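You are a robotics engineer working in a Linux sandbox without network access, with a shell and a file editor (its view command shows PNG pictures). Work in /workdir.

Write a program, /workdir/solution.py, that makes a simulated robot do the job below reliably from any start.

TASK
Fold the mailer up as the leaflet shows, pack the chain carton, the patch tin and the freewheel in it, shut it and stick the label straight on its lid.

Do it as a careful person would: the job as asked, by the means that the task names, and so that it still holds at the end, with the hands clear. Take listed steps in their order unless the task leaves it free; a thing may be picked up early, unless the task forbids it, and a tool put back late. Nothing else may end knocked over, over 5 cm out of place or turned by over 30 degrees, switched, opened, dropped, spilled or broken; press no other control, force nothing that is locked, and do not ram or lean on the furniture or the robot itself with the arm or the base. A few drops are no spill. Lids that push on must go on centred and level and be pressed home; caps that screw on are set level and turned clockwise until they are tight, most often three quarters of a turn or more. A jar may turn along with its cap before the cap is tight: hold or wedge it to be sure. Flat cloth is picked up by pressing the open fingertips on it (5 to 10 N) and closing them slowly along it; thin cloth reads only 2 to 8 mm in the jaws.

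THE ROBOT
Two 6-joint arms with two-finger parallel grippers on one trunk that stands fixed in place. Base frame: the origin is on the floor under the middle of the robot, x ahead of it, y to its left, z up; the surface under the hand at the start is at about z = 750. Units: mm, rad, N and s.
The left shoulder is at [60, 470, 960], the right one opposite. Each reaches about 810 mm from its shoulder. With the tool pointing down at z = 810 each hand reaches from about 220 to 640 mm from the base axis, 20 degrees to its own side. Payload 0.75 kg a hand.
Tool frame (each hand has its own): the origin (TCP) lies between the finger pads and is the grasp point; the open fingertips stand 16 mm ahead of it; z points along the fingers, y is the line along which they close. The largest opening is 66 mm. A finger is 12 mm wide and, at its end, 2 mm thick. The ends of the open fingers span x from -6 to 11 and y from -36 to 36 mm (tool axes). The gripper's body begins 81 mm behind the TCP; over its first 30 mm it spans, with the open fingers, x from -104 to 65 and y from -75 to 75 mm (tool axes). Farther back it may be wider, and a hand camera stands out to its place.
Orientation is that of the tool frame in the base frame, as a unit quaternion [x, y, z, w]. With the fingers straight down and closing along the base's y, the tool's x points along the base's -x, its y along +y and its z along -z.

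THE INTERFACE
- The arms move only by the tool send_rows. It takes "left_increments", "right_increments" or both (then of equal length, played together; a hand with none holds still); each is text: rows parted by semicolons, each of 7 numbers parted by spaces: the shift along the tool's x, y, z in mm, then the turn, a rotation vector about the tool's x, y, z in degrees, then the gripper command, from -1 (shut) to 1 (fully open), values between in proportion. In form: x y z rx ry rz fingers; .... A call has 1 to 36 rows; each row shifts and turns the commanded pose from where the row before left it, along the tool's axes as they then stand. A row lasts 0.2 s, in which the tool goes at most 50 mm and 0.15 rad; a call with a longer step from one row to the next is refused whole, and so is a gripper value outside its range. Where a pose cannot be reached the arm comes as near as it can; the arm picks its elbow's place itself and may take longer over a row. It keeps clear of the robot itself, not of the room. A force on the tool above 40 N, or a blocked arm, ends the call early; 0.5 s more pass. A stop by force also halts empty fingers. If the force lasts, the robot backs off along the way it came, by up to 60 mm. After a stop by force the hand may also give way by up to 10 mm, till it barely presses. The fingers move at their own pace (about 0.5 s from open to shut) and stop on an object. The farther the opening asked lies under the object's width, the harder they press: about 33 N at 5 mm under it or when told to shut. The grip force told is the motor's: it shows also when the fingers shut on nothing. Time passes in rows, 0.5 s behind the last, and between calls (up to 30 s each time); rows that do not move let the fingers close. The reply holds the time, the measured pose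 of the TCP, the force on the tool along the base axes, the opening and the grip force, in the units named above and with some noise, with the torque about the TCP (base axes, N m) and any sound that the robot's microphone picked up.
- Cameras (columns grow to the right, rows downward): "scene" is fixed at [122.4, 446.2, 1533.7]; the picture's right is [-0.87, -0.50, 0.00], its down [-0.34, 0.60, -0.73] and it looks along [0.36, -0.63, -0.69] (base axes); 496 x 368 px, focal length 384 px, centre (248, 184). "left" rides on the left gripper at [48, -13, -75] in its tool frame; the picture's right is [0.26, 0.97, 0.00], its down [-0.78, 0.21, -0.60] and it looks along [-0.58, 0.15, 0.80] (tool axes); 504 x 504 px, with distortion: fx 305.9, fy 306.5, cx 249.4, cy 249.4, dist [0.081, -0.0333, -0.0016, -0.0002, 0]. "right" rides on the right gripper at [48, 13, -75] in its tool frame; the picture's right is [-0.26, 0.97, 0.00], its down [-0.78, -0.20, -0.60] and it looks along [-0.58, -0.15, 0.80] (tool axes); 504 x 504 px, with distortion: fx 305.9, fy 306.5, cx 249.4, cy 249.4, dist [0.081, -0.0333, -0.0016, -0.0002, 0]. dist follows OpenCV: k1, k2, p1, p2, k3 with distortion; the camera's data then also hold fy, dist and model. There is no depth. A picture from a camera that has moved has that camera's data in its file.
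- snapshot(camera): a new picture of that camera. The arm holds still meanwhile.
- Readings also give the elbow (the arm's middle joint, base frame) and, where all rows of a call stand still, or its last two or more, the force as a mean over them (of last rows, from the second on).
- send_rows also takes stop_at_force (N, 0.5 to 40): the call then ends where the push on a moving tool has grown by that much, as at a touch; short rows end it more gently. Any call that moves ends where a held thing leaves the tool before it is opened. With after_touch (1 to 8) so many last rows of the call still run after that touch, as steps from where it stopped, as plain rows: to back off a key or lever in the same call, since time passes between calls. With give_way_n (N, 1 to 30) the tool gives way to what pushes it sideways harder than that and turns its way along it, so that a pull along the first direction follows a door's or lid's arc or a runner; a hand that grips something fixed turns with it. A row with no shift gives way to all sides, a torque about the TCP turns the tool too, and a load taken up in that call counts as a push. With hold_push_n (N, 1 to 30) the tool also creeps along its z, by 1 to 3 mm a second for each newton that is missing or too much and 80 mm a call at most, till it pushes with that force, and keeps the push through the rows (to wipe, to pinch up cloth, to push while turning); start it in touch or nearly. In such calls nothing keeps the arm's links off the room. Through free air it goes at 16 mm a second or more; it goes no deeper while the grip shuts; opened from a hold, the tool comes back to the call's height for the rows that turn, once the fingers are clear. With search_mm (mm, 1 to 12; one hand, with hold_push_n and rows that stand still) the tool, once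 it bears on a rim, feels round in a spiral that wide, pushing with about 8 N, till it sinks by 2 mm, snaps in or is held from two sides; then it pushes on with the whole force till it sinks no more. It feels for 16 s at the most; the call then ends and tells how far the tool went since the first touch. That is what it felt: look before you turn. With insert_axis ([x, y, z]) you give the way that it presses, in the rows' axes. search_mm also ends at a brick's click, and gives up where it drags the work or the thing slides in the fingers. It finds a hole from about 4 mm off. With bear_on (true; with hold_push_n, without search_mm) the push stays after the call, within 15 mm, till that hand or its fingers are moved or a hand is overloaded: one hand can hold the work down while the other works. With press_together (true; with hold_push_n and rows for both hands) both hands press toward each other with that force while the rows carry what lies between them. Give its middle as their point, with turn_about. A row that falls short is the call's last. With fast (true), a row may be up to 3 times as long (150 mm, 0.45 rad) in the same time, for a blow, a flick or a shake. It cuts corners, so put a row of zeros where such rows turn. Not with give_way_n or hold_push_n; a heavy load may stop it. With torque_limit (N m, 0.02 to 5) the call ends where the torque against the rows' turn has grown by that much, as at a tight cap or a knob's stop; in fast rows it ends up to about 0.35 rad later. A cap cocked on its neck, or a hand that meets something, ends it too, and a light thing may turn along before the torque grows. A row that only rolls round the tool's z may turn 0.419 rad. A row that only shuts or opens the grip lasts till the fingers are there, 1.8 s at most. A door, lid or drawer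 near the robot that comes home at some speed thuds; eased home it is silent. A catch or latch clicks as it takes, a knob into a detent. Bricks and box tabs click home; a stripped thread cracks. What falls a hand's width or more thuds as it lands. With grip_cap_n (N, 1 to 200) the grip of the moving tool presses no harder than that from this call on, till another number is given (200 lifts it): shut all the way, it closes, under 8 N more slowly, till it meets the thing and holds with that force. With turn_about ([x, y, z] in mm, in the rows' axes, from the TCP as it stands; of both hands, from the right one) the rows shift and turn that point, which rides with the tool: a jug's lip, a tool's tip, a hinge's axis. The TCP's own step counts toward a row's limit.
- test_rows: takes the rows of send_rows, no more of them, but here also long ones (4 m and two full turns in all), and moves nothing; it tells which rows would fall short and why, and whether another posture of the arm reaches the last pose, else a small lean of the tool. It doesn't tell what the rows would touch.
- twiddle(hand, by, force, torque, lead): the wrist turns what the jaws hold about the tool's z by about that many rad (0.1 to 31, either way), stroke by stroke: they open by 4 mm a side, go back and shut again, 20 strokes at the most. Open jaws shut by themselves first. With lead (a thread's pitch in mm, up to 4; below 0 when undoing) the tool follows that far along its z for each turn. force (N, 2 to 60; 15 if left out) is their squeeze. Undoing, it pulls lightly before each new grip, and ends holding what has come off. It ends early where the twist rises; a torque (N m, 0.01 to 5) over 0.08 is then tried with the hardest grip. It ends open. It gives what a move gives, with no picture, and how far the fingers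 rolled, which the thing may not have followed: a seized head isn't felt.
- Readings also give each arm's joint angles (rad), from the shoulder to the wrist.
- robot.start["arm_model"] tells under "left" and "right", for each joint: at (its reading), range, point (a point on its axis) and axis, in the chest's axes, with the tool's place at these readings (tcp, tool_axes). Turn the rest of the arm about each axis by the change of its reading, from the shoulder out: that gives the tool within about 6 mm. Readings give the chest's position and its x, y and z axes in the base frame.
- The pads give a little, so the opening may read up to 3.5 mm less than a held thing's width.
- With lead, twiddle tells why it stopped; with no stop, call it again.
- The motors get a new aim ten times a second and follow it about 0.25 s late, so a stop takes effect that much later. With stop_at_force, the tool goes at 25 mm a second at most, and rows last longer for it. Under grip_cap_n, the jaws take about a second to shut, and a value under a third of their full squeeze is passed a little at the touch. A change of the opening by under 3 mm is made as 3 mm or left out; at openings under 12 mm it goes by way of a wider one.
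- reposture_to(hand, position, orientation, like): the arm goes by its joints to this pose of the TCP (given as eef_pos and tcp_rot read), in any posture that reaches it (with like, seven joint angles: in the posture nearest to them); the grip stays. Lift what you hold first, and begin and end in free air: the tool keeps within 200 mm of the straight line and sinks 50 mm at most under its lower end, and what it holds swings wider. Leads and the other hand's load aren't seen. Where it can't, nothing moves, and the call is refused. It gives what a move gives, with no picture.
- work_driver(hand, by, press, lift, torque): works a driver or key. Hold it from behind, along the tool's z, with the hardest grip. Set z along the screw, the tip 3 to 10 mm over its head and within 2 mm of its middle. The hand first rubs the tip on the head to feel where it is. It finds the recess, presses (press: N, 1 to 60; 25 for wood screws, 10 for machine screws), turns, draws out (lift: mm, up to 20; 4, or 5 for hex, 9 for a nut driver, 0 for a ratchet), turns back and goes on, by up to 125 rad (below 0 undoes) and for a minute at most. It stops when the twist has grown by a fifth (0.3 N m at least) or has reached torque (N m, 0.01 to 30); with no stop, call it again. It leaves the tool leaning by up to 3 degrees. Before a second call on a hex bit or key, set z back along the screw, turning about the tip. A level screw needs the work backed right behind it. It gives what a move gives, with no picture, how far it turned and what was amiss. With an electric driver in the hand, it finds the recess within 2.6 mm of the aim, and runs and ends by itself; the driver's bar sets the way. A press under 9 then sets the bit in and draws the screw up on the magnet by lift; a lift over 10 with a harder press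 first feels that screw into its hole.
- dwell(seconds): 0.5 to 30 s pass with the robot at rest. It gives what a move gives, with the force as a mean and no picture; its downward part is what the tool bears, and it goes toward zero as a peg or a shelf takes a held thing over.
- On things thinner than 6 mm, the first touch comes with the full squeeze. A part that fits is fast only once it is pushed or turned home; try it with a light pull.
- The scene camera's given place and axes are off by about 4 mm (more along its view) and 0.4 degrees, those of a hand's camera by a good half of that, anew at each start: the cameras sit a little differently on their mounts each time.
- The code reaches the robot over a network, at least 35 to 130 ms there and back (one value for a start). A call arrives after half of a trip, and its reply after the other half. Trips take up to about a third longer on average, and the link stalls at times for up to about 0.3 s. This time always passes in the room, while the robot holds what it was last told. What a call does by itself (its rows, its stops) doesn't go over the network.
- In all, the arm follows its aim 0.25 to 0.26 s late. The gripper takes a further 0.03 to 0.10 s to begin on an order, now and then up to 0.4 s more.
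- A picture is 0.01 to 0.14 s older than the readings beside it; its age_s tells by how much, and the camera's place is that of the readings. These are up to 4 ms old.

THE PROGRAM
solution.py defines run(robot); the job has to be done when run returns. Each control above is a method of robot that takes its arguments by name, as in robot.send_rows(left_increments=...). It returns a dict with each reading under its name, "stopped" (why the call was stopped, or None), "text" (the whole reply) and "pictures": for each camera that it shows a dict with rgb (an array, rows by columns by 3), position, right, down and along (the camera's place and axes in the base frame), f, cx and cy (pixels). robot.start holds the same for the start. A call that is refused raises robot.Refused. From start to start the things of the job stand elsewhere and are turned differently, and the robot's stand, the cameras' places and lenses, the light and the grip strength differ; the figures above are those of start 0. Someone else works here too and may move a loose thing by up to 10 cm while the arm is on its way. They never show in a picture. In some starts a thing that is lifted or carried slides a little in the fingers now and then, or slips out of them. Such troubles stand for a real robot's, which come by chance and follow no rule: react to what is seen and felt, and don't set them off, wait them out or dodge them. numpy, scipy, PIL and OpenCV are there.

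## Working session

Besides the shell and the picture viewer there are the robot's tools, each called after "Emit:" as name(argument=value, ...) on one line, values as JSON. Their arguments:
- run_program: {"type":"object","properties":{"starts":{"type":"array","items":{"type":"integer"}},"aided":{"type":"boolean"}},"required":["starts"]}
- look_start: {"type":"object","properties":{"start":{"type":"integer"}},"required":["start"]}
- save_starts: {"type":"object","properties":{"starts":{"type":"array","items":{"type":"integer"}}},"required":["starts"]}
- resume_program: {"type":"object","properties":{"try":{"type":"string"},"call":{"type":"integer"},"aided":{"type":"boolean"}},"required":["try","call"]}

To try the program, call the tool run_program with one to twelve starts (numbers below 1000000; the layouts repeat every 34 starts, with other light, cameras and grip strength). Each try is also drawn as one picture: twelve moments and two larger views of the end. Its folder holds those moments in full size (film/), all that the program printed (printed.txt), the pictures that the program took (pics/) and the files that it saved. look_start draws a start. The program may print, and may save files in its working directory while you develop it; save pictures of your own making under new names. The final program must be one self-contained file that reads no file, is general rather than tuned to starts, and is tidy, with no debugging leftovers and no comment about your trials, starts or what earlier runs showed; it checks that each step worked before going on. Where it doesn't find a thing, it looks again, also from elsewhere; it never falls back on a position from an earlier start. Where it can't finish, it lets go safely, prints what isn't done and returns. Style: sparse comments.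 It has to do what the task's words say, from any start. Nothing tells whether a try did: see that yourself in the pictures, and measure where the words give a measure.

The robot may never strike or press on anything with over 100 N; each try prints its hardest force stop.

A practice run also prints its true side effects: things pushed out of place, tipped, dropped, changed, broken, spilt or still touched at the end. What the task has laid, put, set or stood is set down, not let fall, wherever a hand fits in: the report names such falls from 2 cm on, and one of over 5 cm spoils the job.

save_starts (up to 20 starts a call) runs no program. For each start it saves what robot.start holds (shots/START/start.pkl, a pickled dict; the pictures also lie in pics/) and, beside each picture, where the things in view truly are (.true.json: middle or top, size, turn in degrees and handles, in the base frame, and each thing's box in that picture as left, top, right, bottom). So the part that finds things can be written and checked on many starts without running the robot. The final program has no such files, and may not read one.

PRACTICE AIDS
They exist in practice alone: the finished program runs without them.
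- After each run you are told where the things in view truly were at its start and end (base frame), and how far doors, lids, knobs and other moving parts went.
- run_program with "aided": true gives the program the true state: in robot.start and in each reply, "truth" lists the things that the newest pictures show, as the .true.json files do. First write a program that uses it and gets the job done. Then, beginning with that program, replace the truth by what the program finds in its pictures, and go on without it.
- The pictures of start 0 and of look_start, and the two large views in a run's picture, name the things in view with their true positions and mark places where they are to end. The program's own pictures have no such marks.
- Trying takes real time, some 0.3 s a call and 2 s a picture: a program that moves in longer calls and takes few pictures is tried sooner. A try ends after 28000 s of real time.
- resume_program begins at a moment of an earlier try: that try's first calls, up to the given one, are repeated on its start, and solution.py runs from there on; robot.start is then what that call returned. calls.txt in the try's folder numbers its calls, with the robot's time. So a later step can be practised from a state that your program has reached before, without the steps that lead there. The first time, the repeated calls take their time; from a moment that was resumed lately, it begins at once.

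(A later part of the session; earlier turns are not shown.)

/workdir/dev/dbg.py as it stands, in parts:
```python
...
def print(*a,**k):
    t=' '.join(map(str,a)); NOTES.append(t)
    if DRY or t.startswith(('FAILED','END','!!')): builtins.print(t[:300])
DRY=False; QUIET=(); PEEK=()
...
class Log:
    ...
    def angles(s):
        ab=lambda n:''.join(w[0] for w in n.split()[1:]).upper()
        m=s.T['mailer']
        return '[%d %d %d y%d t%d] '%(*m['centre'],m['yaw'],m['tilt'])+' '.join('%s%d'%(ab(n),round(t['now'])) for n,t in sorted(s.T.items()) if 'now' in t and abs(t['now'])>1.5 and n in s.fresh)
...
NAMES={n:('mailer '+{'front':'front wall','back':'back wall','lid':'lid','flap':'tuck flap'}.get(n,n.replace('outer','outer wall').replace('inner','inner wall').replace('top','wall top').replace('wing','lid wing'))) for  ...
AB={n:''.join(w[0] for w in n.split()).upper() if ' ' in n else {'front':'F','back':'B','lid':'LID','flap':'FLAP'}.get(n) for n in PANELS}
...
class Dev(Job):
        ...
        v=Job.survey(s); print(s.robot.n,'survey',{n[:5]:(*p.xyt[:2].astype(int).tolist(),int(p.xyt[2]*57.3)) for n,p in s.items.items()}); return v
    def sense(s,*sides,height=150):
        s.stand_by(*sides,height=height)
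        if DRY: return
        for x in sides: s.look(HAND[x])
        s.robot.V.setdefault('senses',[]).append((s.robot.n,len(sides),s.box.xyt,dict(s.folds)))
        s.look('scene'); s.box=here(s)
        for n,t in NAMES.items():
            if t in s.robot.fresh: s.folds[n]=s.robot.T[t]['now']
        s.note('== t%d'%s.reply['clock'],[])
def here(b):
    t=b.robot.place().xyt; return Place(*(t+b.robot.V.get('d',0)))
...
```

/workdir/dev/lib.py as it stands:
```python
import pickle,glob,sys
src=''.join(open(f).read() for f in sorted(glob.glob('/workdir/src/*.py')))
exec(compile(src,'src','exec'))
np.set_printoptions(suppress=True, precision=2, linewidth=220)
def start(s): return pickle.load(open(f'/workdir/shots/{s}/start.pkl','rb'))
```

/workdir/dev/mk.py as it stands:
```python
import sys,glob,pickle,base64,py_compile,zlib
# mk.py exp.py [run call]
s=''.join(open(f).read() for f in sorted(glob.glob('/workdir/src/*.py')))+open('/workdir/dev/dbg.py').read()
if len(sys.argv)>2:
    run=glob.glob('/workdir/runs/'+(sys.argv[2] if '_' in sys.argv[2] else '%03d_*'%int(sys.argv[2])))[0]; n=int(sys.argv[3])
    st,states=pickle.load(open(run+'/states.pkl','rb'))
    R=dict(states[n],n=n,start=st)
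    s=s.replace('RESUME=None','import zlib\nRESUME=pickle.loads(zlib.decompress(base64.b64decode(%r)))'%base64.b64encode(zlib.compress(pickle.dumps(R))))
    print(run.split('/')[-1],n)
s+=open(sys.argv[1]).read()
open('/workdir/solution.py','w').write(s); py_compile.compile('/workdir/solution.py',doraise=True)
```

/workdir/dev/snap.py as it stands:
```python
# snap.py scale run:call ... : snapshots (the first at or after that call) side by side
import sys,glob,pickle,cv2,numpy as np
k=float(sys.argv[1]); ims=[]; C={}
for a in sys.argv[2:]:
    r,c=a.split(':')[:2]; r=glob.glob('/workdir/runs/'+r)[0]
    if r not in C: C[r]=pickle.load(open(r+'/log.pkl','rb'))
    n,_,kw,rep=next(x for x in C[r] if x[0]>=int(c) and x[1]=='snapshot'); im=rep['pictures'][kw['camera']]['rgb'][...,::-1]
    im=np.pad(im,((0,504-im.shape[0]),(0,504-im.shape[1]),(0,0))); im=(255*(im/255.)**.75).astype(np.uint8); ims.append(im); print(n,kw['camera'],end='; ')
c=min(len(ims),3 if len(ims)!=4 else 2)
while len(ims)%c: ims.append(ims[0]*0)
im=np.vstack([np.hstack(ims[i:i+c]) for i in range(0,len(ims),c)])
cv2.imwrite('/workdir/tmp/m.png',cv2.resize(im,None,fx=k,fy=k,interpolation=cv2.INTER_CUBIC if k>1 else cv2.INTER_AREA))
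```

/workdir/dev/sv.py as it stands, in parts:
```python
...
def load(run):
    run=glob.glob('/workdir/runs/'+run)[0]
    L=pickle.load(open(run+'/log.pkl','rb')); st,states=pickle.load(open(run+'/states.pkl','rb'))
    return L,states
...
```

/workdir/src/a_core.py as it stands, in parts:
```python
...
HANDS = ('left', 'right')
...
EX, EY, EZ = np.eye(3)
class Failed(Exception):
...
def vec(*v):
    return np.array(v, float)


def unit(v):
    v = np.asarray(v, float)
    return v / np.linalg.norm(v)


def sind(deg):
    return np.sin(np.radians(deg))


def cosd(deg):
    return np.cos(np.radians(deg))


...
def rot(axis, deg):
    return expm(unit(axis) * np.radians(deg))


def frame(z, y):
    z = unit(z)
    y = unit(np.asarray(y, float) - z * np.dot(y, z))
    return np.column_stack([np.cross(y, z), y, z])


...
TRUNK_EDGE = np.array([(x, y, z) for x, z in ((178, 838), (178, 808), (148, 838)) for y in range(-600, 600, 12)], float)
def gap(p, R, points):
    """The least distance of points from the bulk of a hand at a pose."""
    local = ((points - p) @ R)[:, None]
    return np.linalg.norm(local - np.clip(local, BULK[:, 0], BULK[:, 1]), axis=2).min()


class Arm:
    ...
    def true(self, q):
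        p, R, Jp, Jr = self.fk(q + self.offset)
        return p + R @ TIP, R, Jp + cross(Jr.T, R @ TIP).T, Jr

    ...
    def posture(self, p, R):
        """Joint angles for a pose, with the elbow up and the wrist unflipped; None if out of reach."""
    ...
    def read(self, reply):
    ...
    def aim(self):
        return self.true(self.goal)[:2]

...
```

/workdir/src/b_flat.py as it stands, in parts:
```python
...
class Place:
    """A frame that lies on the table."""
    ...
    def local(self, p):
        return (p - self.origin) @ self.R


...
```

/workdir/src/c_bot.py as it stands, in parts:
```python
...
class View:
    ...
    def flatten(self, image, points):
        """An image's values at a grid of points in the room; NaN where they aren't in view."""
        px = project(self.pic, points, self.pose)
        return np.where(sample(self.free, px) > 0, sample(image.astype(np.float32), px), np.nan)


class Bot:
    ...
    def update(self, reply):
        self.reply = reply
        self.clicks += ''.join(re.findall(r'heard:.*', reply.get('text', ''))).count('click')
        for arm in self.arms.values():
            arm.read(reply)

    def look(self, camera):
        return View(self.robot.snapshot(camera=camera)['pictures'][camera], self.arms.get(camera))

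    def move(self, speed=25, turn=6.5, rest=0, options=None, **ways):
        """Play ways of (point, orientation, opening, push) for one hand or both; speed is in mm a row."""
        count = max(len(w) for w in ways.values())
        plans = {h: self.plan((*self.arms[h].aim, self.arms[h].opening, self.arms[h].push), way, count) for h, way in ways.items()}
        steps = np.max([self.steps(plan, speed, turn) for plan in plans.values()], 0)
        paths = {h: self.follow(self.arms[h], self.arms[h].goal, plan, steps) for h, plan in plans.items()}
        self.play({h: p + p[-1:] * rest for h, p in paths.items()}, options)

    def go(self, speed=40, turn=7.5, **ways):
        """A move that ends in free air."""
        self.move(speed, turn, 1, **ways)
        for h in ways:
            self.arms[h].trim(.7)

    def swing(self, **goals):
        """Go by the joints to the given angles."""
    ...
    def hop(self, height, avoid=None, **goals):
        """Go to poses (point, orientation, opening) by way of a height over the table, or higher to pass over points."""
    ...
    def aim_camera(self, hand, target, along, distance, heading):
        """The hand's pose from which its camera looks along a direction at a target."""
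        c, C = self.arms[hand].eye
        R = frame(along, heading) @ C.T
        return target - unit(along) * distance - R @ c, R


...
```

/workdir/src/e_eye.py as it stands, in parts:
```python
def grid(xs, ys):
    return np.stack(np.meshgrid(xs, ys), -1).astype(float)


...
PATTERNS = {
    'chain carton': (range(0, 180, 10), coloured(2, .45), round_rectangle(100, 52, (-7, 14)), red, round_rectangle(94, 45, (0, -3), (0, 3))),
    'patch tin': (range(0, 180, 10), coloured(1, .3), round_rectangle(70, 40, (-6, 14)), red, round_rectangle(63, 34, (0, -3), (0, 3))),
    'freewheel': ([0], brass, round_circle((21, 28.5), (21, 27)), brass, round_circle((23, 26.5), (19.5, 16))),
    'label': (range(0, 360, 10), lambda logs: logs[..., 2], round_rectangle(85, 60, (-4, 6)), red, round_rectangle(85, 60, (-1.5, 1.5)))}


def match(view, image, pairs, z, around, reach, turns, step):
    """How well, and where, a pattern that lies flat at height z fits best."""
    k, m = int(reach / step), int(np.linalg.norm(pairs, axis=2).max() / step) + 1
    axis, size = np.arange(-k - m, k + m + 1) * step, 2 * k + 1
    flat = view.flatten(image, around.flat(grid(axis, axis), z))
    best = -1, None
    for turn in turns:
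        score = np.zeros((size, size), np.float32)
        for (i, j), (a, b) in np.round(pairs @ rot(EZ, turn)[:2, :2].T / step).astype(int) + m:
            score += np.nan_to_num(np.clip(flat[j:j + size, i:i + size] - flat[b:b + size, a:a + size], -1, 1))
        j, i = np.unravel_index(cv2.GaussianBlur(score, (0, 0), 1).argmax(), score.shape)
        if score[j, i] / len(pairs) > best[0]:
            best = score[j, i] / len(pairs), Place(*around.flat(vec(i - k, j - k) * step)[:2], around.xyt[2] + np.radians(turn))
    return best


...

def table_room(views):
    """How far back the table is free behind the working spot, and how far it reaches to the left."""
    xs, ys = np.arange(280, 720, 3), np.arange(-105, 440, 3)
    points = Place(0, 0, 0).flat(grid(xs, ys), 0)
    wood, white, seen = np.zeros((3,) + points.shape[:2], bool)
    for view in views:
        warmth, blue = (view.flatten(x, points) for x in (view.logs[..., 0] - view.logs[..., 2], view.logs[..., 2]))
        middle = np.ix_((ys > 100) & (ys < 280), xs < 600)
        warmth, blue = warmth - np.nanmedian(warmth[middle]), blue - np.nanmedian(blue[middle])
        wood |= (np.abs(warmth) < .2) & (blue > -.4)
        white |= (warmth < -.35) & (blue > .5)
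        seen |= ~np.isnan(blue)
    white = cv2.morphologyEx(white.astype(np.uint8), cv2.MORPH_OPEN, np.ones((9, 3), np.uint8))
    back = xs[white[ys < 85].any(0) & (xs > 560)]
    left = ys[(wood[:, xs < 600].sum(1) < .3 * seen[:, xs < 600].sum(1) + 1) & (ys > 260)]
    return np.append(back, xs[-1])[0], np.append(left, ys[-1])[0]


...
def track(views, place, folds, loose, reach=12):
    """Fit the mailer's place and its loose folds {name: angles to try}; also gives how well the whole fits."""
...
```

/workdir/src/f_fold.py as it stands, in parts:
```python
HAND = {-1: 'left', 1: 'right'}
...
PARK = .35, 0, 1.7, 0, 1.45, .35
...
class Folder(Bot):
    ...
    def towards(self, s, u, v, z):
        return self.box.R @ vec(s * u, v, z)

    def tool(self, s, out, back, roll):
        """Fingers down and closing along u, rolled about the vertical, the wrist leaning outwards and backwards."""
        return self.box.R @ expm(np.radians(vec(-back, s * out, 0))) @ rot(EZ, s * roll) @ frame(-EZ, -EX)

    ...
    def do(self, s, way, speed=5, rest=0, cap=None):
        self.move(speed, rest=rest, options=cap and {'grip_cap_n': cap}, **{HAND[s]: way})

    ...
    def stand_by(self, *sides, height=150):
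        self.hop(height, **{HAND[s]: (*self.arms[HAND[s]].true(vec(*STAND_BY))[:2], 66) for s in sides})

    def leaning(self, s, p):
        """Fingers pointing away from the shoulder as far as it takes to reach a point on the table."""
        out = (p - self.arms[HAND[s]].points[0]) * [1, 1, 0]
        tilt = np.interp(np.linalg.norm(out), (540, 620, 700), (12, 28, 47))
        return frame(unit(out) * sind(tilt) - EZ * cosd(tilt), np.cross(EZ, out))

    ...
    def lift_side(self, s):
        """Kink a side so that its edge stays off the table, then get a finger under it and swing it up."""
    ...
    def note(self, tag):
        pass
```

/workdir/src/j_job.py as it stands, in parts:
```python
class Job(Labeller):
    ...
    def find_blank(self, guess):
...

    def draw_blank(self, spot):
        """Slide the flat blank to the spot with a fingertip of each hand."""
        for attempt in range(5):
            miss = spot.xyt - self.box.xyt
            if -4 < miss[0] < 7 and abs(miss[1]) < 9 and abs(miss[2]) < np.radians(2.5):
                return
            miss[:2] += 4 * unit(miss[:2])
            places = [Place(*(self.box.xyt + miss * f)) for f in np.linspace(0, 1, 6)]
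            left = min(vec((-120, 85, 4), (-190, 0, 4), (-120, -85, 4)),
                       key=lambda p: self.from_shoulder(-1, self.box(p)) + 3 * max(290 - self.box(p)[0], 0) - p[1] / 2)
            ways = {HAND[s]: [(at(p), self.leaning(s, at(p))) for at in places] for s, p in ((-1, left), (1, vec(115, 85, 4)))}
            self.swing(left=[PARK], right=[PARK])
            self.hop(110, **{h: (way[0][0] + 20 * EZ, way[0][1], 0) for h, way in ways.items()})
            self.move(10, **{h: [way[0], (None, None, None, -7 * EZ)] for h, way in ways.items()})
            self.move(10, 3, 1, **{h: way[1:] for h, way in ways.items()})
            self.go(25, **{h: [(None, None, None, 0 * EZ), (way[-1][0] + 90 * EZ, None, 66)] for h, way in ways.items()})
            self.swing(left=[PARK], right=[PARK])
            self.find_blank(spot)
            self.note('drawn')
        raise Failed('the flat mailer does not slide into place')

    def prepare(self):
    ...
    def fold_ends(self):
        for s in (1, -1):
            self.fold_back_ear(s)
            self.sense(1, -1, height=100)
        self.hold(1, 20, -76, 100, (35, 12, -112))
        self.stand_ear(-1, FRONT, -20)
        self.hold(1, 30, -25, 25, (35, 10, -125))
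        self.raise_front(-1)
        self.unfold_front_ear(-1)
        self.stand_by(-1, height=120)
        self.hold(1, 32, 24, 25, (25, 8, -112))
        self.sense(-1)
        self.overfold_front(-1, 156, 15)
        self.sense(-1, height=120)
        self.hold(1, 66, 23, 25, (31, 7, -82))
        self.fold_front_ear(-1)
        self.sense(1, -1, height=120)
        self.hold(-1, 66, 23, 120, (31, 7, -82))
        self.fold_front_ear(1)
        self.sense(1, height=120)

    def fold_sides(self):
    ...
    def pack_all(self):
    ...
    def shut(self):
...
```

```bash
cd /workdir && python - <<'E'
import re
p='src/e_eye.py'; s=open(p).read()
a=s.index('def match('); b=s.index('def table_room')
s=s[:a]+'''def match(view, image, pairs, plane, reach, turns, step):
    """How well a pattern fits at best in a plane (origin, axes), and its own origin and axes there."""
    k, m = int(reach / step), int(np.linalg.norm(pairs, axis=2).max() / step) + 1
    axis, size, (origin, R) = np.arange(-k - m, k + m + 1) * step, 2 * k + 1, plane
    flat = view.flatten(image, origin + grid(axis, axis) @ R[:, :2].T)
    best = -np.inf, None
    for turn in turns:
        score = np.zeros((size, size), np.float32)
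        for (i, j), (a, b) in np.round(pairs @ rot(EZ, turn)[:2, :2].T / step).astype(int) + m:
            score += np.nan_to_num(np.clip(flat[j:j + size, i:i + size] - flat[b:b + size, a:a + size], -1, 1))
        j, i = np.unravel_index(cv2.GaussianBlur(score, (0, 0), 1).argmax(), score.shape)
        if score[j, i] / len(pairs) > best[0]:
            best = score[j, i] / len(pairs), (origin + R @ vec(i - k, j - k, 0) * step, R @ rot(EZ, turn))
    return best


def find_in_plane(view, name, plane, reach):
    turns, coarse, outline, fine, lines = PATTERNS[name]
    score, plane = match(view, coarse(view.logs), outline, plane, reach, turns, 3)
    if score < .4:
        return 0, plane
    fit, plane = match(view, fine(view.logs), lines, plane, 10, np.arange(-12, 13) if turns[1:] else [0], .7)
    return score + fit, plane


def find_pattern(view, name, z, around, reach):
    """How well a thing whose top is at height z shows in a view, and its place."""
    score, (origin, R) = find_in_plane(view, name, (around((0, 0, z)), around.R), reach)
    return score, Place(*origin[:2], np.arctan2(R[1, 0], R[0, 0]))


'''+s[b:]
s=s.replace("'label': (range(0, 360, 10),","'label': (range(-80, 91, 10),")
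open(p,'w').write(s)

p='src/f_fold.py'; s=open(p).read()
s=s.replace('''    def leaning(self, s, p):''','''    def sense(self, *sides, height=150):
        """Look where the mailer is now and how far its loose parts stand up."""
        loose = {name: self.folds[name] + np.arange(-12, 13, 3) for name in ('back', 'lid', 'flap') if self.folds['back']}
        loose.update({h + ' outer': np.arange(-6, 71, 4) for h in HANDS if 0 < self.folds[h + ' top'] < 45})
        self.stand_by(*sides, height=height)
        views = [self.look(HAND[s]) for s in sides]
        for reach in (12, 114):
            place, folds, self.score = track(views, self.box, self.folds, loose, reach)
            if self.score > .12:
                self.box, self.folds = place, folds
                return
        raise Failed('the mailer is not to be seen')

    def leaning(self, s, p):''')
open(p,'w').write(s)

p='dev/dbg.py'; s=open(p).read()
a=s.index('    def sense(s,*sides'); b=s.index('def here(b)')
s=s[:a]+'''    def sense(s,*sides,**k):
        if DRY: return s.stand_by(*sides,**k)
        prior=s.box.xyt,dict(s.folds); s.score=0
        try: Job.sense(s,*sides,**k)
        finally:
            s.robot.V.setdefault('senses',[]).append((s.robot.n,len(sides),*prior))
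            o=''
            if 'mailer' in s.robot.T:
                s.look('scene'); e=(s.box.xyt-here(s).xyt)*[1,1,57.3]
                o='err %s '%e+' '.join('%s%+d'%(AB[n],s.folds[n]-s.robot.T[t]['now']) for n,t in NAMES.items() if t in s.robot.fresh and abs(s.folds[n]-s.robot.T[t]['now'])>5)
            s.note('== t%d s%.2f %s |'%(s.reply['clock'],s.score,o),[])
'''+s[b:]
open(p,'w').write(s)
E
cat > src/i_label.py <<'E'


FEEDER, LID = 75, 63.5
LABEL_VIEWS = (.22, -.39, 2.1, -.27, .7, 2.87), (.79, -.07, 1.43, .26, 1.9, 1.43)
PINCH = vec(-33, 0, 0)
PEEL = (0, 1), (4, 21), (18, 45), (30, 85)


class Labeller(Packer):
    def find_label(self):
        """The label's place on the feeder; its x axis points away from the free end."""
        self.stand_by(1, height=190)
        for q in LABEL_VIEWS:
            self.swing(right=[q])
            score, place = find_pattern(self.look('right'), 'label', FEEDER, Place(450, -470, 0), 240)
            if score > .9:
                return place
        raise Failed('the label is not to be seen')

    def label_grip(self, place, pitch, slant, x, z):
        """A pinch on the label's free end, which it bends up by pitch."""
        return place(PINCH + (x, 0, z)), place.R @ rot(EY, pitch) @ rot(EZ, slant) @ frame(EX, EZ)

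    def peeling(self, place, pitch, slant):
        way = [self.label_grip(place, pitch, slant, x, FEEDER + z) for x, z in PEEL]
        return [(way[0][0] - 40 * way[0][1][:, 2], way[0][1])] + way

    def laying(self, goal, pitch, slant):
        return [self.label_grip(goal, pitch, slant, 75.5 - r * cosd(a), LID + r * sind(a))
                for a, r in ((pitch + 5, 75), (30, 74), (18, 73), (4, 74))]

    def awkwardness(self, way):
        """How badly a way suits the right arm: its wrist should be neither straight nor upside down."""
        arm = self.arms['right']
        postures = [arm.posture(p, R) for p, R in way]
        if any(q is None for q in postures) or min(gap(p, R, TRUNK_EDGE) for p, R in way) < 10:
            return np.inf
        q = np.array(postures)
        return 100 * (max(.45 - q[:, 4].min(), 0) + max(np.abs(q[:, [3, 5]]).max() - 2.3, 0) + max(np.ptp(q, axis=0).max() - .8, 0))

    def label_goal(self):
        return Place(*self.at(1, 20, 0, 0)[:2], self.box.xyt[2] + np.pi / 2)

    def peel_label(self):
        place, goal = self.find_label(), self.label_goal()
        options = []
        for slant in range(-60, 61, 10):
            ends = [min((self.awkwardness(way(at, pitch, slant)) + abs(pitch - 35), pitch) for pitch in range(20, 61, 5))
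                    for way, at in ((self.peeling, place), (self.laying, goal))]
            options.append((ends[0][0] + ends[1][0] + abs(slant - 10) / 3, slant, ends[0][1], ends[1][1]))
        cost, slant, pitch, lay_pitch = min(options)
        if cost == np.inf:
            raise Failed('the label is out of reach')
        self.note('grip %s' % (min(options),))
        way = self.peeling(place, pitch, slant)
        self.reach(1, (*way[0], 30), 160)
        score, seen = find_pattern(self.look('right'), 'label', FEEDER, place, 24)
        self.note('close %.2f %s' % (score, (seen.xyt - place.xyt) * [1, 1, 57.3]))
        self.do(1, way[1:2], 8, rest=1)
        self.do(1, [(None, None, 0)], rest=4)
        self.note('pinch')
        self.do(1, way[2:], 5, rest=1)
        return lay_pitch, slant
E
cat > tmp/t9.py <<'E'
exec(open('/workdir/dev/lib.py').read())
import json,glob,pickle,time
for s in range(34):
    st=pickle.load(open('shots/%d/start.pkl'%s,'rb'))
    T={}
    for f in glob.glob('shots/%d/pics/*.true.json'%s):
        d=json.load(open(f))
        for t in (d if isinstance(d,list) else d['things']): T[t['name']]=t
    if 'label' not in T: print(s,'no label'); continue
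    t=T['label']; place=Place(*t['centre'][:2],np.radians(t['yaw']+90))
    class R0: start=st
    self=Job(R0); o=''
    for x0 in (330,365):
        t0=time.time()
        self.box=Place(x0,-25,-np.pi/2); goal=self.label_goal(); options=[]
        for slant in range(-60, 61, 10):
            ends = [min((self.awkwardness(way(at, pitch, slant)) + abs(pitch - 35), pitch) for pitch in range(20, 61, 5))
                    for way, at in ((self.peeling, place), (self.laying, goal))]
            options.append((round(ends[0][0] + ends[1][0] + abs(slant - 10) / 3), slant, ends[0][1], ends[1][1]) if ends[0][0]+ends[1][0]<1e9 else (1e9,))
        o+=str(min(options))
    print(s,t['centre'],t['yaw']+90,o,'%.1f'%(time.time()-t0))
E
timeout 570 python tmp/t9.py
```

```text
0 [598.0, -476.0, 825.0] -1.0 (77, 60, 35, 60)(3, 20, 35, 35) 5.7
1 [508.0, -374.0, 825.0] 10.0 (77, 60, 35, 60)(3, 20, 35, 35) 5.9
2 [531.0, -399.0, 825.0] -28.0 (77, 60, 35, 60)(11, 10, 30, 30) 6.2
3 [481.0, -437.0, 825.0] -37.0 (90, 60, 45, 60)(10, 20, 35, 35) 7.7
4 [544.0, -439.0, 825.0] -27.0 (77, 60, 35, 60)(17, 10, 30, 30) 6.5
5 [386.0, -462.0, 825.0] -10.0 (77, 60, 35, 60)(12, 30, 40, 35) 5.8
6 [401.0, -515.0, 825.0] -9.0 (77, 60, 35, 60)(3, 20, 35, 35) 6.1
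7 [458.0, -502.0, 825.0] -33.0 (77, 60, 35, 60)(19, 10, 35, 30) 6.0
8 [340.0, -441.0, 825.0] -17.0 (124, 30, 60, 55)(45, 30, 60, 35) 6.4
9 [492.0, -417.0, 825.0] -34.0 (89, 60, 45, 60)(12, 10, 30, 30) 6.2
10 [541.0, -463.0, 825.0] 31.0 (77, 60, 35, 60)(3, 20, 35, 35) 5.4
11 [430.0, -452.0, 825.0] 29.0 (77, 60, 35, 60)(3, 20, 35, 35) 5.1
12 [311.0, -612.0, 825.0] 20.0 (77, 60, 35, 60)(3, 20, 35, 35) 5.9
13 [590.0, -471.0, 825.0] 33.0 (86, 30, 35, 55)(3, 20, 35, 35) 5.3
14 [473.0, -450.0, 825.0] 3.0 (77, 60, 35, 60)(3, 20, 35, 35) 5.6
15 [529.0, -491.0, 825.0] -32.0 (77, 60, 35, 60)(16, 10, 35, 30) 5.8
16 [512.0, -478.0, 825.0] 35.0 (77, 60, 35, 60)(3, 20, 35, 35) 5.3
17 [442.0, -330.0, 825.0] -33.0 (91, 20, 35, 55)(3, 20, 35, 35) 5.8
18 [474.0, -525.0, 825.0] 10.0 (77, 60, 35, 60)(3, 20, 35, 35) 5.2
19 no label
20 [453.0, -517.0, 825.0] -36.0 (77, 60, 35, 60)(16, 10, 35, 30) 5.6
21 [374.0, -526.0, 825.0] -29.0 (97, 60, 55, 60)(21, 30, 45, 35) 5.7
22 [428.0, -481.0, 825.0] 18.0 (77, 60, 35, 60)(3, 20, 35, 35) 5.6
23 [588.0, -486.0, 825.0] 12.0 (77, 60, 35, 60)(3, 20, 35, 35) 5.8
24 [397.0, -486.0, 825.0] 14.0 (77, 60, 35, 60)(3, 20, 35, 35) 6.0
25 [488.0, -413.0, 825.0] 6.0 (77, 60, 35, 60)(3, 20, 35, 35) 6.8
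26 [509.0, -356.0, 825.0] -22.0 (77, 60, 35, 60)(11, 10, 30, 30) 6.4
27 [454.0, -467.0, 825.0] 26.0 (77, 60, 35, 60)(3, 20, 35, 35) 6.4
28 [433.0, -515.0, 825.0] 19.0 (77, 60, 35, 60)(3, 20, 35, 35) 5.6
29 [535.0, -447.0, 825.0] 12.0 (77, 60, 35, 60)(3, 20, 35, 35) 5.8
30 [482.0, -358.0, 825.0] 12.0 (77, 60, 35, 60)(4, 20, 35, 35) 6.0
31 [443.0, -397.0, 825.0] -4.0 (77, 60, 35, 60)(12, 30, 40, 35) 6.2
32 [387.0, -493.0, 825.0] -10.0 (77, 60, 35, 60)(7, 30, 35, 35) 6.2
33 [536.0, -489.0, 825.0] -25.0 (77, 60, 35, 60)(32, 0, 30, 25) 6.2
```

```bash
cd /workdir && cat > src/i_label.py <<'E'


FEEDER, LID = 75, 63.5
LABEL_VIEWS = (.22, -.39, 2.1, -.27, .7, 2.87), (.79, -.07, 1.43, .26, 1.9, 1.43)
# A pinch on the label's free end: the fingertips' place on the label, and the fingers' angle to its length
Pinch = namedtuple('Pinch', 'along across slant', defaults=(-33, 0, 0))


def label_grip(place, pinch, pitch, x, z):
    return place((pinch.along + x, pinch.across, z)), place.R @ rot(EY, pitch) @ rot(EZ, pinch.slant) @ frame(EX, EZ)


def peeling(place, pinch, pitch):
    way = [label_grip(place, pinch, pitch, x, FEEDER + z) for x, z in ((0, 1), (4, 21), (18, 45), (30, 85))]
    return [(way[0][0] - 40 * way[0][1][:, 2], way[0][1])] + way


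def laying(goal, pinch, pitch):
    """The label's far end touches first, and the hand comes down round it."""
    r = 42.5 - pinch.along
    return [label_grip(goal, pinch, pitch, r - (r - slack) * cosd(a), LID + (r - slack) * sind(a))
            for a, slack in ((pitch + 5, 0), (30, 1), (18, 2), (4, 1))]


class Labeller(Packer):
    def find_label(self):
        """The label's place on the feeder; its x axis points away from the free end."""
        self.stand_by(1, height=190)
        for q in LABEL_VIEWS:
            self.swing(right=[q])
            score, place = find_pattern(self.look('right'), 'label', FEEDER, Place(450, -470, 0), 240)
            if score > .9:
                return place
        raise Failed('the label is not to be seen')

    def awkwardness(self, way):
        """How badly a way suits the right arm: its wrist should be neither straight nor upside down."""
        if min(gap(p, R, TRUNK_EDGE) for p, R in way) < 10:
            return np.inf
        postures = [self.arms['right'].posture(p, R) for p, R in (way[0], way[-1])]
        if any(q is None for q in postures):
            return np.inf
        q = np.array(postures)
        return 100 * (max(.45 - q[:, 4].min(), 0) + max(np.abs(q[:, [3, 5]]).max() - 2.3, 0) + max(np.ptp(q, axis=0).max() - .8, 0))

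    def best_pitch(self, way, place, pinch):
        return min((self.awkwardness(way(place, pinch, pitch)) + abs(pitch - 35), pitch) for pitch in range(25, 61, 5))

    def label_goal(self):
        return Place(*self.at(1, 20, 1, 0)[:2], self.box.xyt[2] + np.pi / 2)

    def peel_label(self):
        place, options = self.find_label(), []
        for pinch in (Pinch(slant=a) for a in range(-50, 51, 10)):
            cost, pitch = self.best_pitch(peeling, place, pinch)
            options.append((cost + self.best_pitch(laying, self.label_goal(), pinch)[0] + abs(pinch.slant - 10) / 3, pinch, pitch))
        cost, pinch, pitch = min(options)
        if cost == np.inf:
            raise Failed('the label is out of reach')
        self.note('grip %s' % (min(options),))
        way = peeling(place, pinch, pitch)
        self.reach(1, (*way[0], 30), 160)
        score, seen = find_pattern(self.look('right'), 'label', FEEDER, place, 24)
        self.note('close %.2f %s' % (score, (seen.xyt - place.xyt) * [1, 1, 57.3]))
        self.do(1, way[1:2], 8, rest=1)
        self.do(1, [(None, None, 0)], rest=4)
        self.note('pinch')
        self.do(1, way[2:], 5, rest=1)
        return pinch

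    def held_label(self, pinch):
        """Show the label to the other hand's camera, to see how it really lies in the fingers; None if it doesn't."""
        goal = self.label_goal()
        self.reach(1, (*label_grip(goal, pinch, 30, 0, 150), 0), 160)
        tip, R = self.arms['right'].pose
        self.reach(-1, (*self.aim_camera('left', tip + goal.R @ vec(30, 0, -20), goal.R @ vec(-.1, -.62, -.78), 200, goal.R @ vec(0, 1, 0)), 66), 200)
        view, found = self.look('left'), []
        for sag in range(0, 25, 4):
            axes = R @ (rot(EY, -sag) @ rot(EZ, pinch.slant) @ frame(EX, EZ)).T
            found.append(find_in_plane(view, 'label', (tip - axes @ vec(pinch.along, pinch.across, 0), axes), 24))
            origin, axes = found[-1][1]
            self.note('sag %d %.2f %s %.1f' % (sag, found[-1][0], (tip - origin) @ axes, np.degrees(np.arctan2(*(R[:, 2] @ axes)[1::-1]))))
        score, (origin, axes) = max(found, key=lambda f: f[0])
        if score > .9:
            return Pinch(*((tip - origin) @ axes)[:2], np.degrees(np.arcsin(R[:, 2] @ axes[:, 1])))

    def lay_label(self, pinch):
        goal = self.label_goal()
        way = laying(goal, pinch, self.best_pitch(laying, goal, pinch)[1])
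        self.go(15, right=[(way[0][0] + 10 * EZ, way[0][1])])
        self.do(1, way, 3, rest=1)
        self.note('laid')
        self.reach(-1, (self.at(1, 20, 22, 80), self.tool(-1, 40, 12, 94), 0), 120)
        self.dab(20, 22, False)
        p = self.arms['right'].aim[0]
        self.do(1, [(None, None, 12), (None,), (None,), (p + self.towards(1, 0, -16, 1),), (p + self.towards(1, 0, -26, 14),)], 4)
        self.note('out')
        self.do(-1, [(None, None, None, 0 * EZ), (self.at(1, 20, 22, 76),)], 10)
        self.stand_by(1)

    def dab(self, u, v, lift=True):
        way = [(self.at(1, u, v, LID + 10),), (self.at(1, u, v, LID + .5),), (None, None, None, -6 * EZ), (None,)]
        self.do(-1, way + [(None, None, None, 0 * EZ), way[0]] * lift, 8)

    def press_label(self):
        for v in (36, 12, -12, -36):
            for u in (-22, 0, 22):
                self.dab(20 + u, v)
E
cat > dev/e51.py <<'E'
def lab(b,tag):
    b.look('scene'); t=b.robot.T['label']; print(b.robot.n,tag,b.box.local(vec(*t['centre'])),t['yaw'],t['tilt'],t['foot_top_z'],'label' in b.robot.fresh,b.robot.angles()[:25])
@guarded
def run(b,robot,V):
    pinch=b.peel_label(); lab(b,'peeled')
    pinch=b.held_label(pinch) or pinch; print(pinch); lab(b,'held')
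    b.lay_label(pinch); lab(b,'laid')
    b.press_label(); b.sense(1,-1); lab(b,'done')
    for h in HANDS: s,pl=find_pattern(b.look(h),'label',LID,b.label_goal(),30); print(robot.n,s,b.box.local(pl.origin),(pl.xyt[2]-b.label_goal().xyt[2])*57.3)
E
python dev/mk.py dev/e51.py 094_start26 422
```

```text
094_start26 422
```

Emit:
resume_program(try="094_start26", call=422, aided=true)

```text
start 26: the program ran to its end; ended at 1295 s after 42 calls; force stops 0; side effects: none; picture: runs/095_start26/film.png
truly, at the start (base frame, mm): mailer middle [243.0, -110.0, 751.0], turned -75.0 degrees; chain carton middle [473.0, 103.0, 759.0], turned -89.0 degrees; mailer inside top [247.0, -109.0, 753.0], turned -75.0 degrees; patch tin middle [556.0, 261.0, 758.0], turned 48.0 degrees; freewheel middle [275.0, 197.0, 758.0], turned -154.0 degrees; label middle [509.0, -356.0, 825.0], turned -112.0 degrees; mailer left back ear middle [298.0, 23.0, 751.0], turned to 0.0 degrees (shut 90.0, open 0.0); mailer left lid wing middle [386.0, 36.0, 751.0], turned to 0.0 degrees (shut 90.0, open 0.0); mailer right back ear middle [356.0, -199.0, 751.0], turned to 0.0 degrees (shut 90.0, open 0.0); mailer right outer wall middle [275.0, -231.0, 751.0], turned to -0.0 degrees (shut 90.0, open 0.0); mailer left inner wall middle [194.0, 78.0, 751.0], turned to 0.0 degrees (shut 90.0, open 0.0); mailer back wall middle [328.0, -88.0, 751.0], turned to -0.0 degrees (shut 90.0, open 0.0); mailer left wall top middle [203.0, 45.0, 751.0], turned to 0.0 degrees (shut 90.0, open 0.0); mailer right wall top middle [283.0, -265.0, 751.0], turned to 0.0 degrees (shut 90.0, open 0.0); mailer left outer wall middle [211.0, 11.0, 751.0], turned to -0.0 degrees (shut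 90.0, open 0.0); mailer right inner wall middle [292.0, -298.0, 751.0], turned to 0.0 degrees (shut 90.0, open 0.0)
truly, at the end (base frame, mm): mailer middle [355.0, -30.0, 751.0], turned -86.0 degrees; label middle [361.0, -50.0, 814.0], turned -86.0 degrees; mailer right wall top middle [361.0, -120.0, 815.0], turned to 81.0 degrees (shut 90.0, open 0.0); mailer right outer wall middle [362.0, -124.0, 783.0], turned to 89.6 degrees (shut 90.0, open 0.0); mailer right lid wing middle [362.0, -112.0, 789.0], turned to 89.0 degrees (shut 90.0, open 0.0); mailer right inner wall middle [361.0, -116.0, 785.0], turned to 98.3 degrees (shut 90.0, open 0.0); mailer left wall top middle [348.0, 60.0, 815.0], turned to 86.8 degrees (shut 90.0, open 0.0); mailer left outer wall middle [348.0, 63.0, 783.0], turned to 89.6 degrees (shut 90.0, open 0.0); mailer left inner wall middle [349.0, 56.0, 784.0], turned to 92.5 degrees (shut 90.0, open 0.0); mailer left lid wing middle [350.0, 49.0, 789.0], turned to 95.6 degrees (shut 90.0, open 0.0); mailer lid middle [355.0, -30.0, 812.0], turned to 91.5 degrees (shut 90.0, open 0.0); label feeder middle [547.0, -371.0, 787.0], turned -113.0 degrees; mailer tuck flap middle [301.0, -34.0, 782.0], turned to 88.1 degrees (shut 90.0, open 0.0); mailer front wall middle [298.0, -34.0, 783.0], turned to 89.4 degrees (shut 90.0, open 0.0); mailer back wall middle [411.0, -26.0, 783.0], turned to 90.9 degrees (shut 90.0, open 0.0); mailer leaflet middle [745.0, -113.0, 883.0], turned -90.0 degrees
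truly, parts that move: mailer left back ear turns from 90 (shut) to 0 (open) degrees: 0 at the start, 0 to 89.5 on the way, 89.5 at the end; mailer left lid wing turns from 90 (shut) to 0 (open) degrees: 0 at the start, 0 to 164.5 on the way, 95.6 at the end; mailer right back ear turns from 90 (shut) to 0 (open) degrees: 0 at the start, 0 to 89.5 on the way, 89.5 at the end; mailer right outer wall turns from 90 (shut) to 0 (open) degrees: -0 at the start, -0 to 89.6 on the way, 89.6 at the end; mailer left inner wall turns from 90 (shut) to 0 (open) degrees: 0 at the start, 0 to 92.6 on the way, 92.5 at the end; mailer back wall turns from 90 (shut) to 0 (open) degrees: -0 at the start, -0 to 91.2 on the way, 90.9 at the end; mailer left wall top turns from 90 (shut) to 0 (open) degrees: 0 at the start, 0 to 86.8 on the way, 86.8 at the end; mailer right wall top turns from 90 (shut) to 0 (open) degrees: 0 at the start, 0 to 81 on the way, 81 at the end
END 464 1293.7 [355 -30 751 y-86 t0] BW91 FW89 LIW92 LLW96 LOW90 LWT87 L92 RIW98 RLW89 ROW90 RWT81 TF88
```

```bash
cd /workdir && cut -c1-170 runs/095*/notes.txt; python dev/snap.py .8 '095*':424 '095*':427 '095*':433 '095*':440 '095*':463 '095*':464
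```

```text
425 grip (10.0, Pinch(along=-33, across=0, slant=10), 30) r [401.3  54.7 313.3] e[ 1.1  0.3 -2.1] F[1 8 4] w66 [355 -28 751 y-85 t0] BW91 FW89 LIW92 LLW96 LOW90 LWT87 L91
428 close 1.40 [0.3 0.6 0. ] r [316.6  60.   93.9] e[-0.5 -2.6 -1.8] F[0 2 5] w30 [355 -28 751 y-85 t0] LIW92 LLW96 LOW90 LWT87 L91 RBE90 RFE90 RIW98 RLW89 ROW90 RWT81 
430 pinch r [322.6  97.5  77.8] e[-3.5  1.3  1.8] F[  1 -13  11] w2 [355 -28 751 y-85 t0] LIW92 LLW96 LOW90 LWT87 L91 RBE90 RFE90 RIW98 RLW89 ROW90 RWT81 
432 peeled [354.5 144.6 137. ] -114.0 37 [862.0, 911.0] True [355 -28 751 y-85 t0] LIW
435 sag 0 1.23 [-36.5   0.6   0. ] 9.0 r [ 24.4 -31.8 148.2] e[ 4.4  0.2 -1.8] F[ 2 -1  2] w0 [355 -28 751 y-85 t0] BW91 FW89 LIW92 LLW96 LOW90 LWT87 L91 RIW98 RLW89 ROW9
435 sag 4 1.40 [-36.    0.3  -0. ] 12.0 r [ 24.4 -31.8 148.2] e[ 4.4  0.2 -1.8] F[ 2 -1  2] w0 [355 -28 751 y-85 t0] BW91 FW89 LIW92 LLW96 LOW90 LWT87 L91 RIW98 RLW89 ROW
435 sag 8 1.25 [-36.4   0.7   0. ] 15.1 r [ 24.4 -31.8 148.2] e[ 4.4  0.2 -1.8] F[ 2 -1  2] w0 [355 -28 751 y-85 t0] BW91 FW89 LIW92 LLW96 LOW90 LWT87 L91 RIW98 RLW89 ROW
435 sag 12 1.06 [-34.5   0.9   0. ] 17.2 r [ 24.4 -31.8 148.2] e[ 4.4  0.2 -1.8] F[ 2 -1  2] w0 [355 -28 751 y-85 t0] BW91 FW89 LIW92 LLW96 LOW90 LWT87 L91 RIW98 RLW89 RO
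435 sag 16 1.08 [-32.8   0.6  -0. ] 21.4 r [ 24.4 -31.8 148.2] e[ 4.4  0.2 -1.8] F[ 2 -1  2] w0 [355 -28 751 y-85 t0] BW91 FW89 LIW92 LLW96 LOW90 LWT87 L91 RIW98 RLW89 RO
435 sag 20 0.90 [-30.8   0.6  -0. ] 23.6 r [ 24.4 -31.8 148.2] e[ 4.4  0.2 -1.8] F[ 2 -1  2] w0 [355 -28 751 y-85 t0] BW91 FW89 LIW92 LLW96 LOW90 LWT87 L91 RIW98 RLW89 RO
435 sag 24 0.90 [-32.    1.3   0. ] 25.9 r [ 24.4 -31.8 148.2] e[ 4.4  0.2 -1.8] F[ 2 -1  2] w0 [355 -28 751 y-85 t0] BW91 FW89 LIW92 LLW96 LOW90 LWT87 L91 RIW98 RLW89 RO
Pinch(along=np.float64(-36.0339089674114), across=np.float64(0.3426434419405168), slant=np.float64(11.995095968685227))
436 held [ 28.4  -7.1 127. ] -87.0 36 [852.0, 902.0] True [355 -28 751 y-85 t0] BW9
438 laid r [ 19.9 -29.   75.2] e[0.3 4.9 6.3] F[ 2  0 10] w0 [354 -28 751 y-86 t0] BW91 FW89 LIW92 LLW96 LOW90 LWT87 L91 RIW98 RLW89 ROW90 RWT81 TF88 
441 out r [ 26.3 -49.7  75.9] e[ 6.6 10.1 -7. ] F[ -9  12 -11] w12 [354 -28 751 y-86 t0] BW91 FW89 LIW92 LLW96 LOW90 LWT87 L91 RIW98 RLW89 ROW90 RWT81 TF88 
445 laid [23.9 -0.7 64. ] -86.0 2 [812.0, 816.0] True [354 -28 751 y-86 t0] BW9
461 == t1293 s0.24 err [-0.5 -2.  -0.3] FLAP-9 | [355 -30 751 y-86 t0] BW91 FW89 LIW92 LLW96 LOW90 LWT87 L92 RIW98 RLW89 ROW90 RWT81 TF88 
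462 done [21.   1.1 64. ] -86.0 2 [812.0, 816.0] True [355 -30 751 y-86 t0] BW9
463 0.8707175 [21.6  5.6  0. ] -2.0001473227855016
464 1.1541481 [20.   5.6  0. ] 2.0001473227855002
END 464 1293.7 [355 -30 751 y-86 t0] BW91 FW89 LIW92 LLW96 LOW90 LWT87 L92 RIW98 RLW89 ROW90 RWT81 TF88
425 right; 428 right; 435 left; 445 scene; 463 left; 464 right; 
```

View /workdir/tmp/m.png

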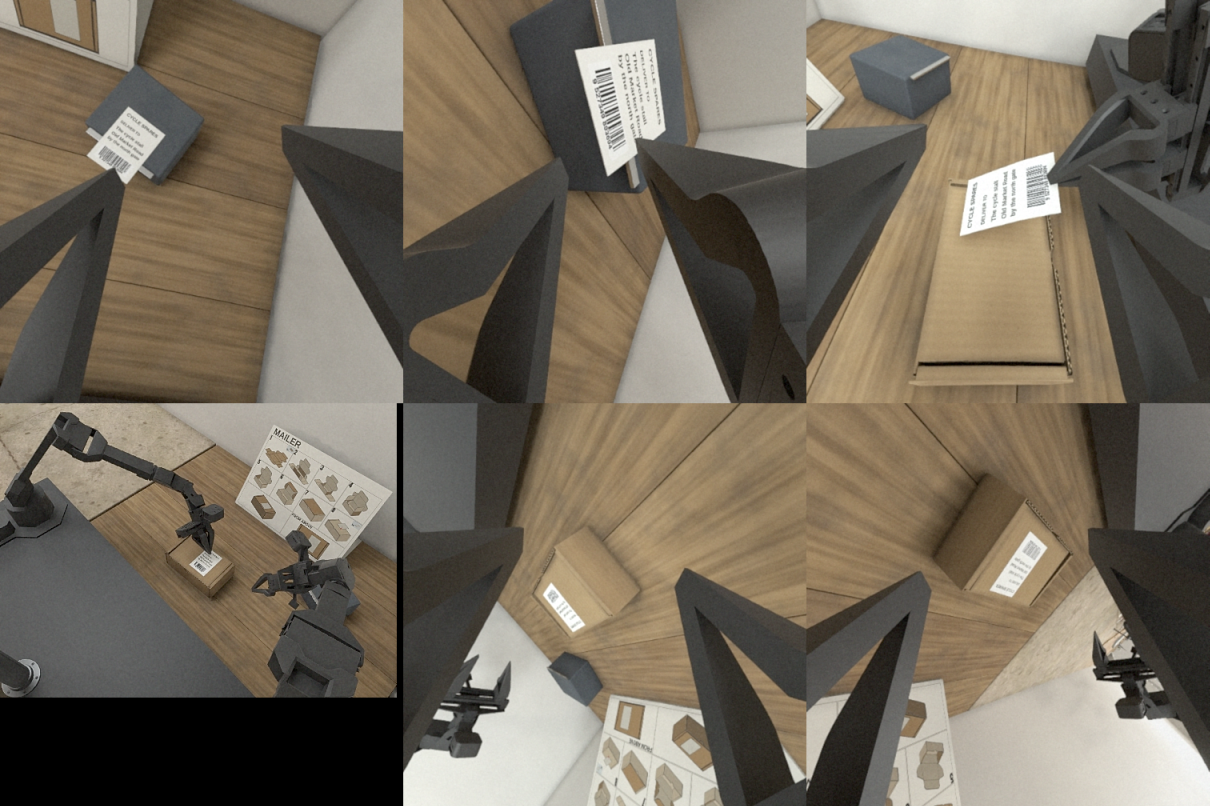

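```bash
cd /workdir && python - <<'E'
p='src/i_label.py'; s=open(p).read()
s=s.replace("goal.R @ vec(-.1, -.62, -.78)","goal.R @ vec(-.15, -.45, -.88)")
s=s.replace("""            origin, axes = found[-1][1]
            self.note('sag %d %.2f %s %.1f' % (sag, found[-1][0], (tip - origin) @ axes, np.degrees(np.arctan2(*(R[:, 2] @ axes)[1::-1]))))
""","").replace("range(0, 25, 4)","range(-4, 17, 2)")
s=s.replace("""        if score > .9:
            return Pinch(""","""        self.note('held %.2f %s' % (score, np.argmax([f[0] for f in found])))
        if score > .9:
            return Pinch(""")
s=s.replace("((0, 1), (4, 21)","((0, 2), (4, 21)")
s=s.replace("""        self.dab(20, 22, False)
""","""        self.do(-1, [(self.at(1, 20, 22, LID),), (None, None, None, -9 * EZ)], 8, rest=1)
""")
s=s.replace("""(p + self.towards(1, 0, -16, 1),), (p + self.towards(1, 0, -26, 14),)], 4)""","""(p + self.towards(1, 0, -18, 1),), (p + self.towards(1, 0, -40, 12),)], 4, rest=2)""")
s=s.replace('''    def dab(self, u, v, lift=True):
        way = [(self.at(1, u, v, LID + 10),), (self.at(1, u, v, LID + .5),), (None, None, None, -6 * EZ), (None,)]
        self.do(-1, way + [(None, None, None, 0 * EZ), way[0]] * lift, 8)

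    def press_label(self):
        for v in (36, 12, -12, -36):
            for u in (-22, 0, 22):
                self.dab(20 + u, v)
''','''    def press_label(self):
        way = []
        for u, v in grid((-2, 20, 42), (36, 12, -12, -36)).reshape(-1, 2):
            over = self.at(1, u, v, LID + 10),
            way += [over, (self.at(1, u, v, LID),), (None, None, None, -6 * EZ), (None,), (None, None, None, 0 * EZ), over]
        self.do(-1, way, 8)
''')
open(p,'w').write(s)

p='src/j_job.py'; s=open(p).read()
s=s.replace('''            miss[:2] += 4 * unit(miss[:2])
            places = [Place(*(self.box.xyt + miss * f)) for f in np.linspace(0, 1, 6)]
''','')
a=s.index("            ways = {HAND[s]: [(at(p)"); b=s.index("            self.swing(left=[PARK], right=[PARK])\n            self.find_blank")
s=s[:a]+'''            self.swing(left=[PARK], right=[PARK])
            self.slide_mailer(spot, left, vec(115, 85, 4), self.leaning, 110)
'''+s[b:]
s=s.replace('''    def draw_blank(self, spot):
        """Slide the flat blank to the spot with a fingertip of each hand."""
''','''    def slide_mailer(self, spot, left, right, tool, height):
        """Slide the mailer to a spot with a fingertip of each hand on these points of it."""
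        miss = spot.xyt - self.box.xyt
        miss[:2] += 4 * unit(miss[:2])
        places = [Place(*(self.box.xyt + miss * f)) for f in np.linspace(0, 1, 6)]
        ways = {HAND[s]: [(at(p), tool(s, at(p))) for at in places] for s, p in ((-1, left), (1, right))}
        self.hop(height, **{h: (way[0][0] + 20 * EZ, way[0][1], 0) for h, way in ways.items()})
        self.move(10, **{h: [way[0], (None, None, None, -7 * EZ)] for h, way in ways.items()})
        self.move(10, 3, 1, **{h: way[1:] for h, way in ways.items()})
        self.go(25, **{h: [(None, None, None, 0 * EZ), (way[-1][0] + 60 * EZ,)] for h, way in ways.items()})
        self.box = spot

    def draw_blank(self, spot):
''')
s=s.replace('''            self.swing(left=[PARK], right=[PARK])
            self.find_blank(spot)''','''            self.go(25, **{h: [(arm.aim[0] + 30 * EZ, None, 66)] for h, arm in self.arms.items()})
            self.swing(left=[PARK], right=[PARK])
            self.find_blank(spot)''')
s=s.replace('''        self.sense(-1)
        self.lift_side(-1)
''','''        self.sense(-1)
        self.lift_side(-1)
        self.sense(-1)
''')
s+='''
    def label(self):
        if self.box.origin[0] < 355:
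            self.slide_mailer(Place(375, -25, -np.pi / 2), vec(-55, 10, LID), vec(55, 10, LID), lambda s, p: self.tool(s, 35, 10, -130), 120)
            self.sense(1, -1)
        pinch = self.held_label(self.peel_label())
        if not pinch:
            raise Failed('the label is not in the fingers')
        self.lay_label(pinch)
        self.press_label()
        self.sense(1, -1)
'''
open(p,'w').write(s)
E
cat > dev/e48.py <<'E'
QUIET=()
@guarded
def run(b,robot,V):
    b.prepare()
    b.fold_ends()
    b.fold_sides()
    b.pack_all()
    b.shut()
    b.label()
E
python dev/mk.py dev/e48.py
```

```text
(no output)
```

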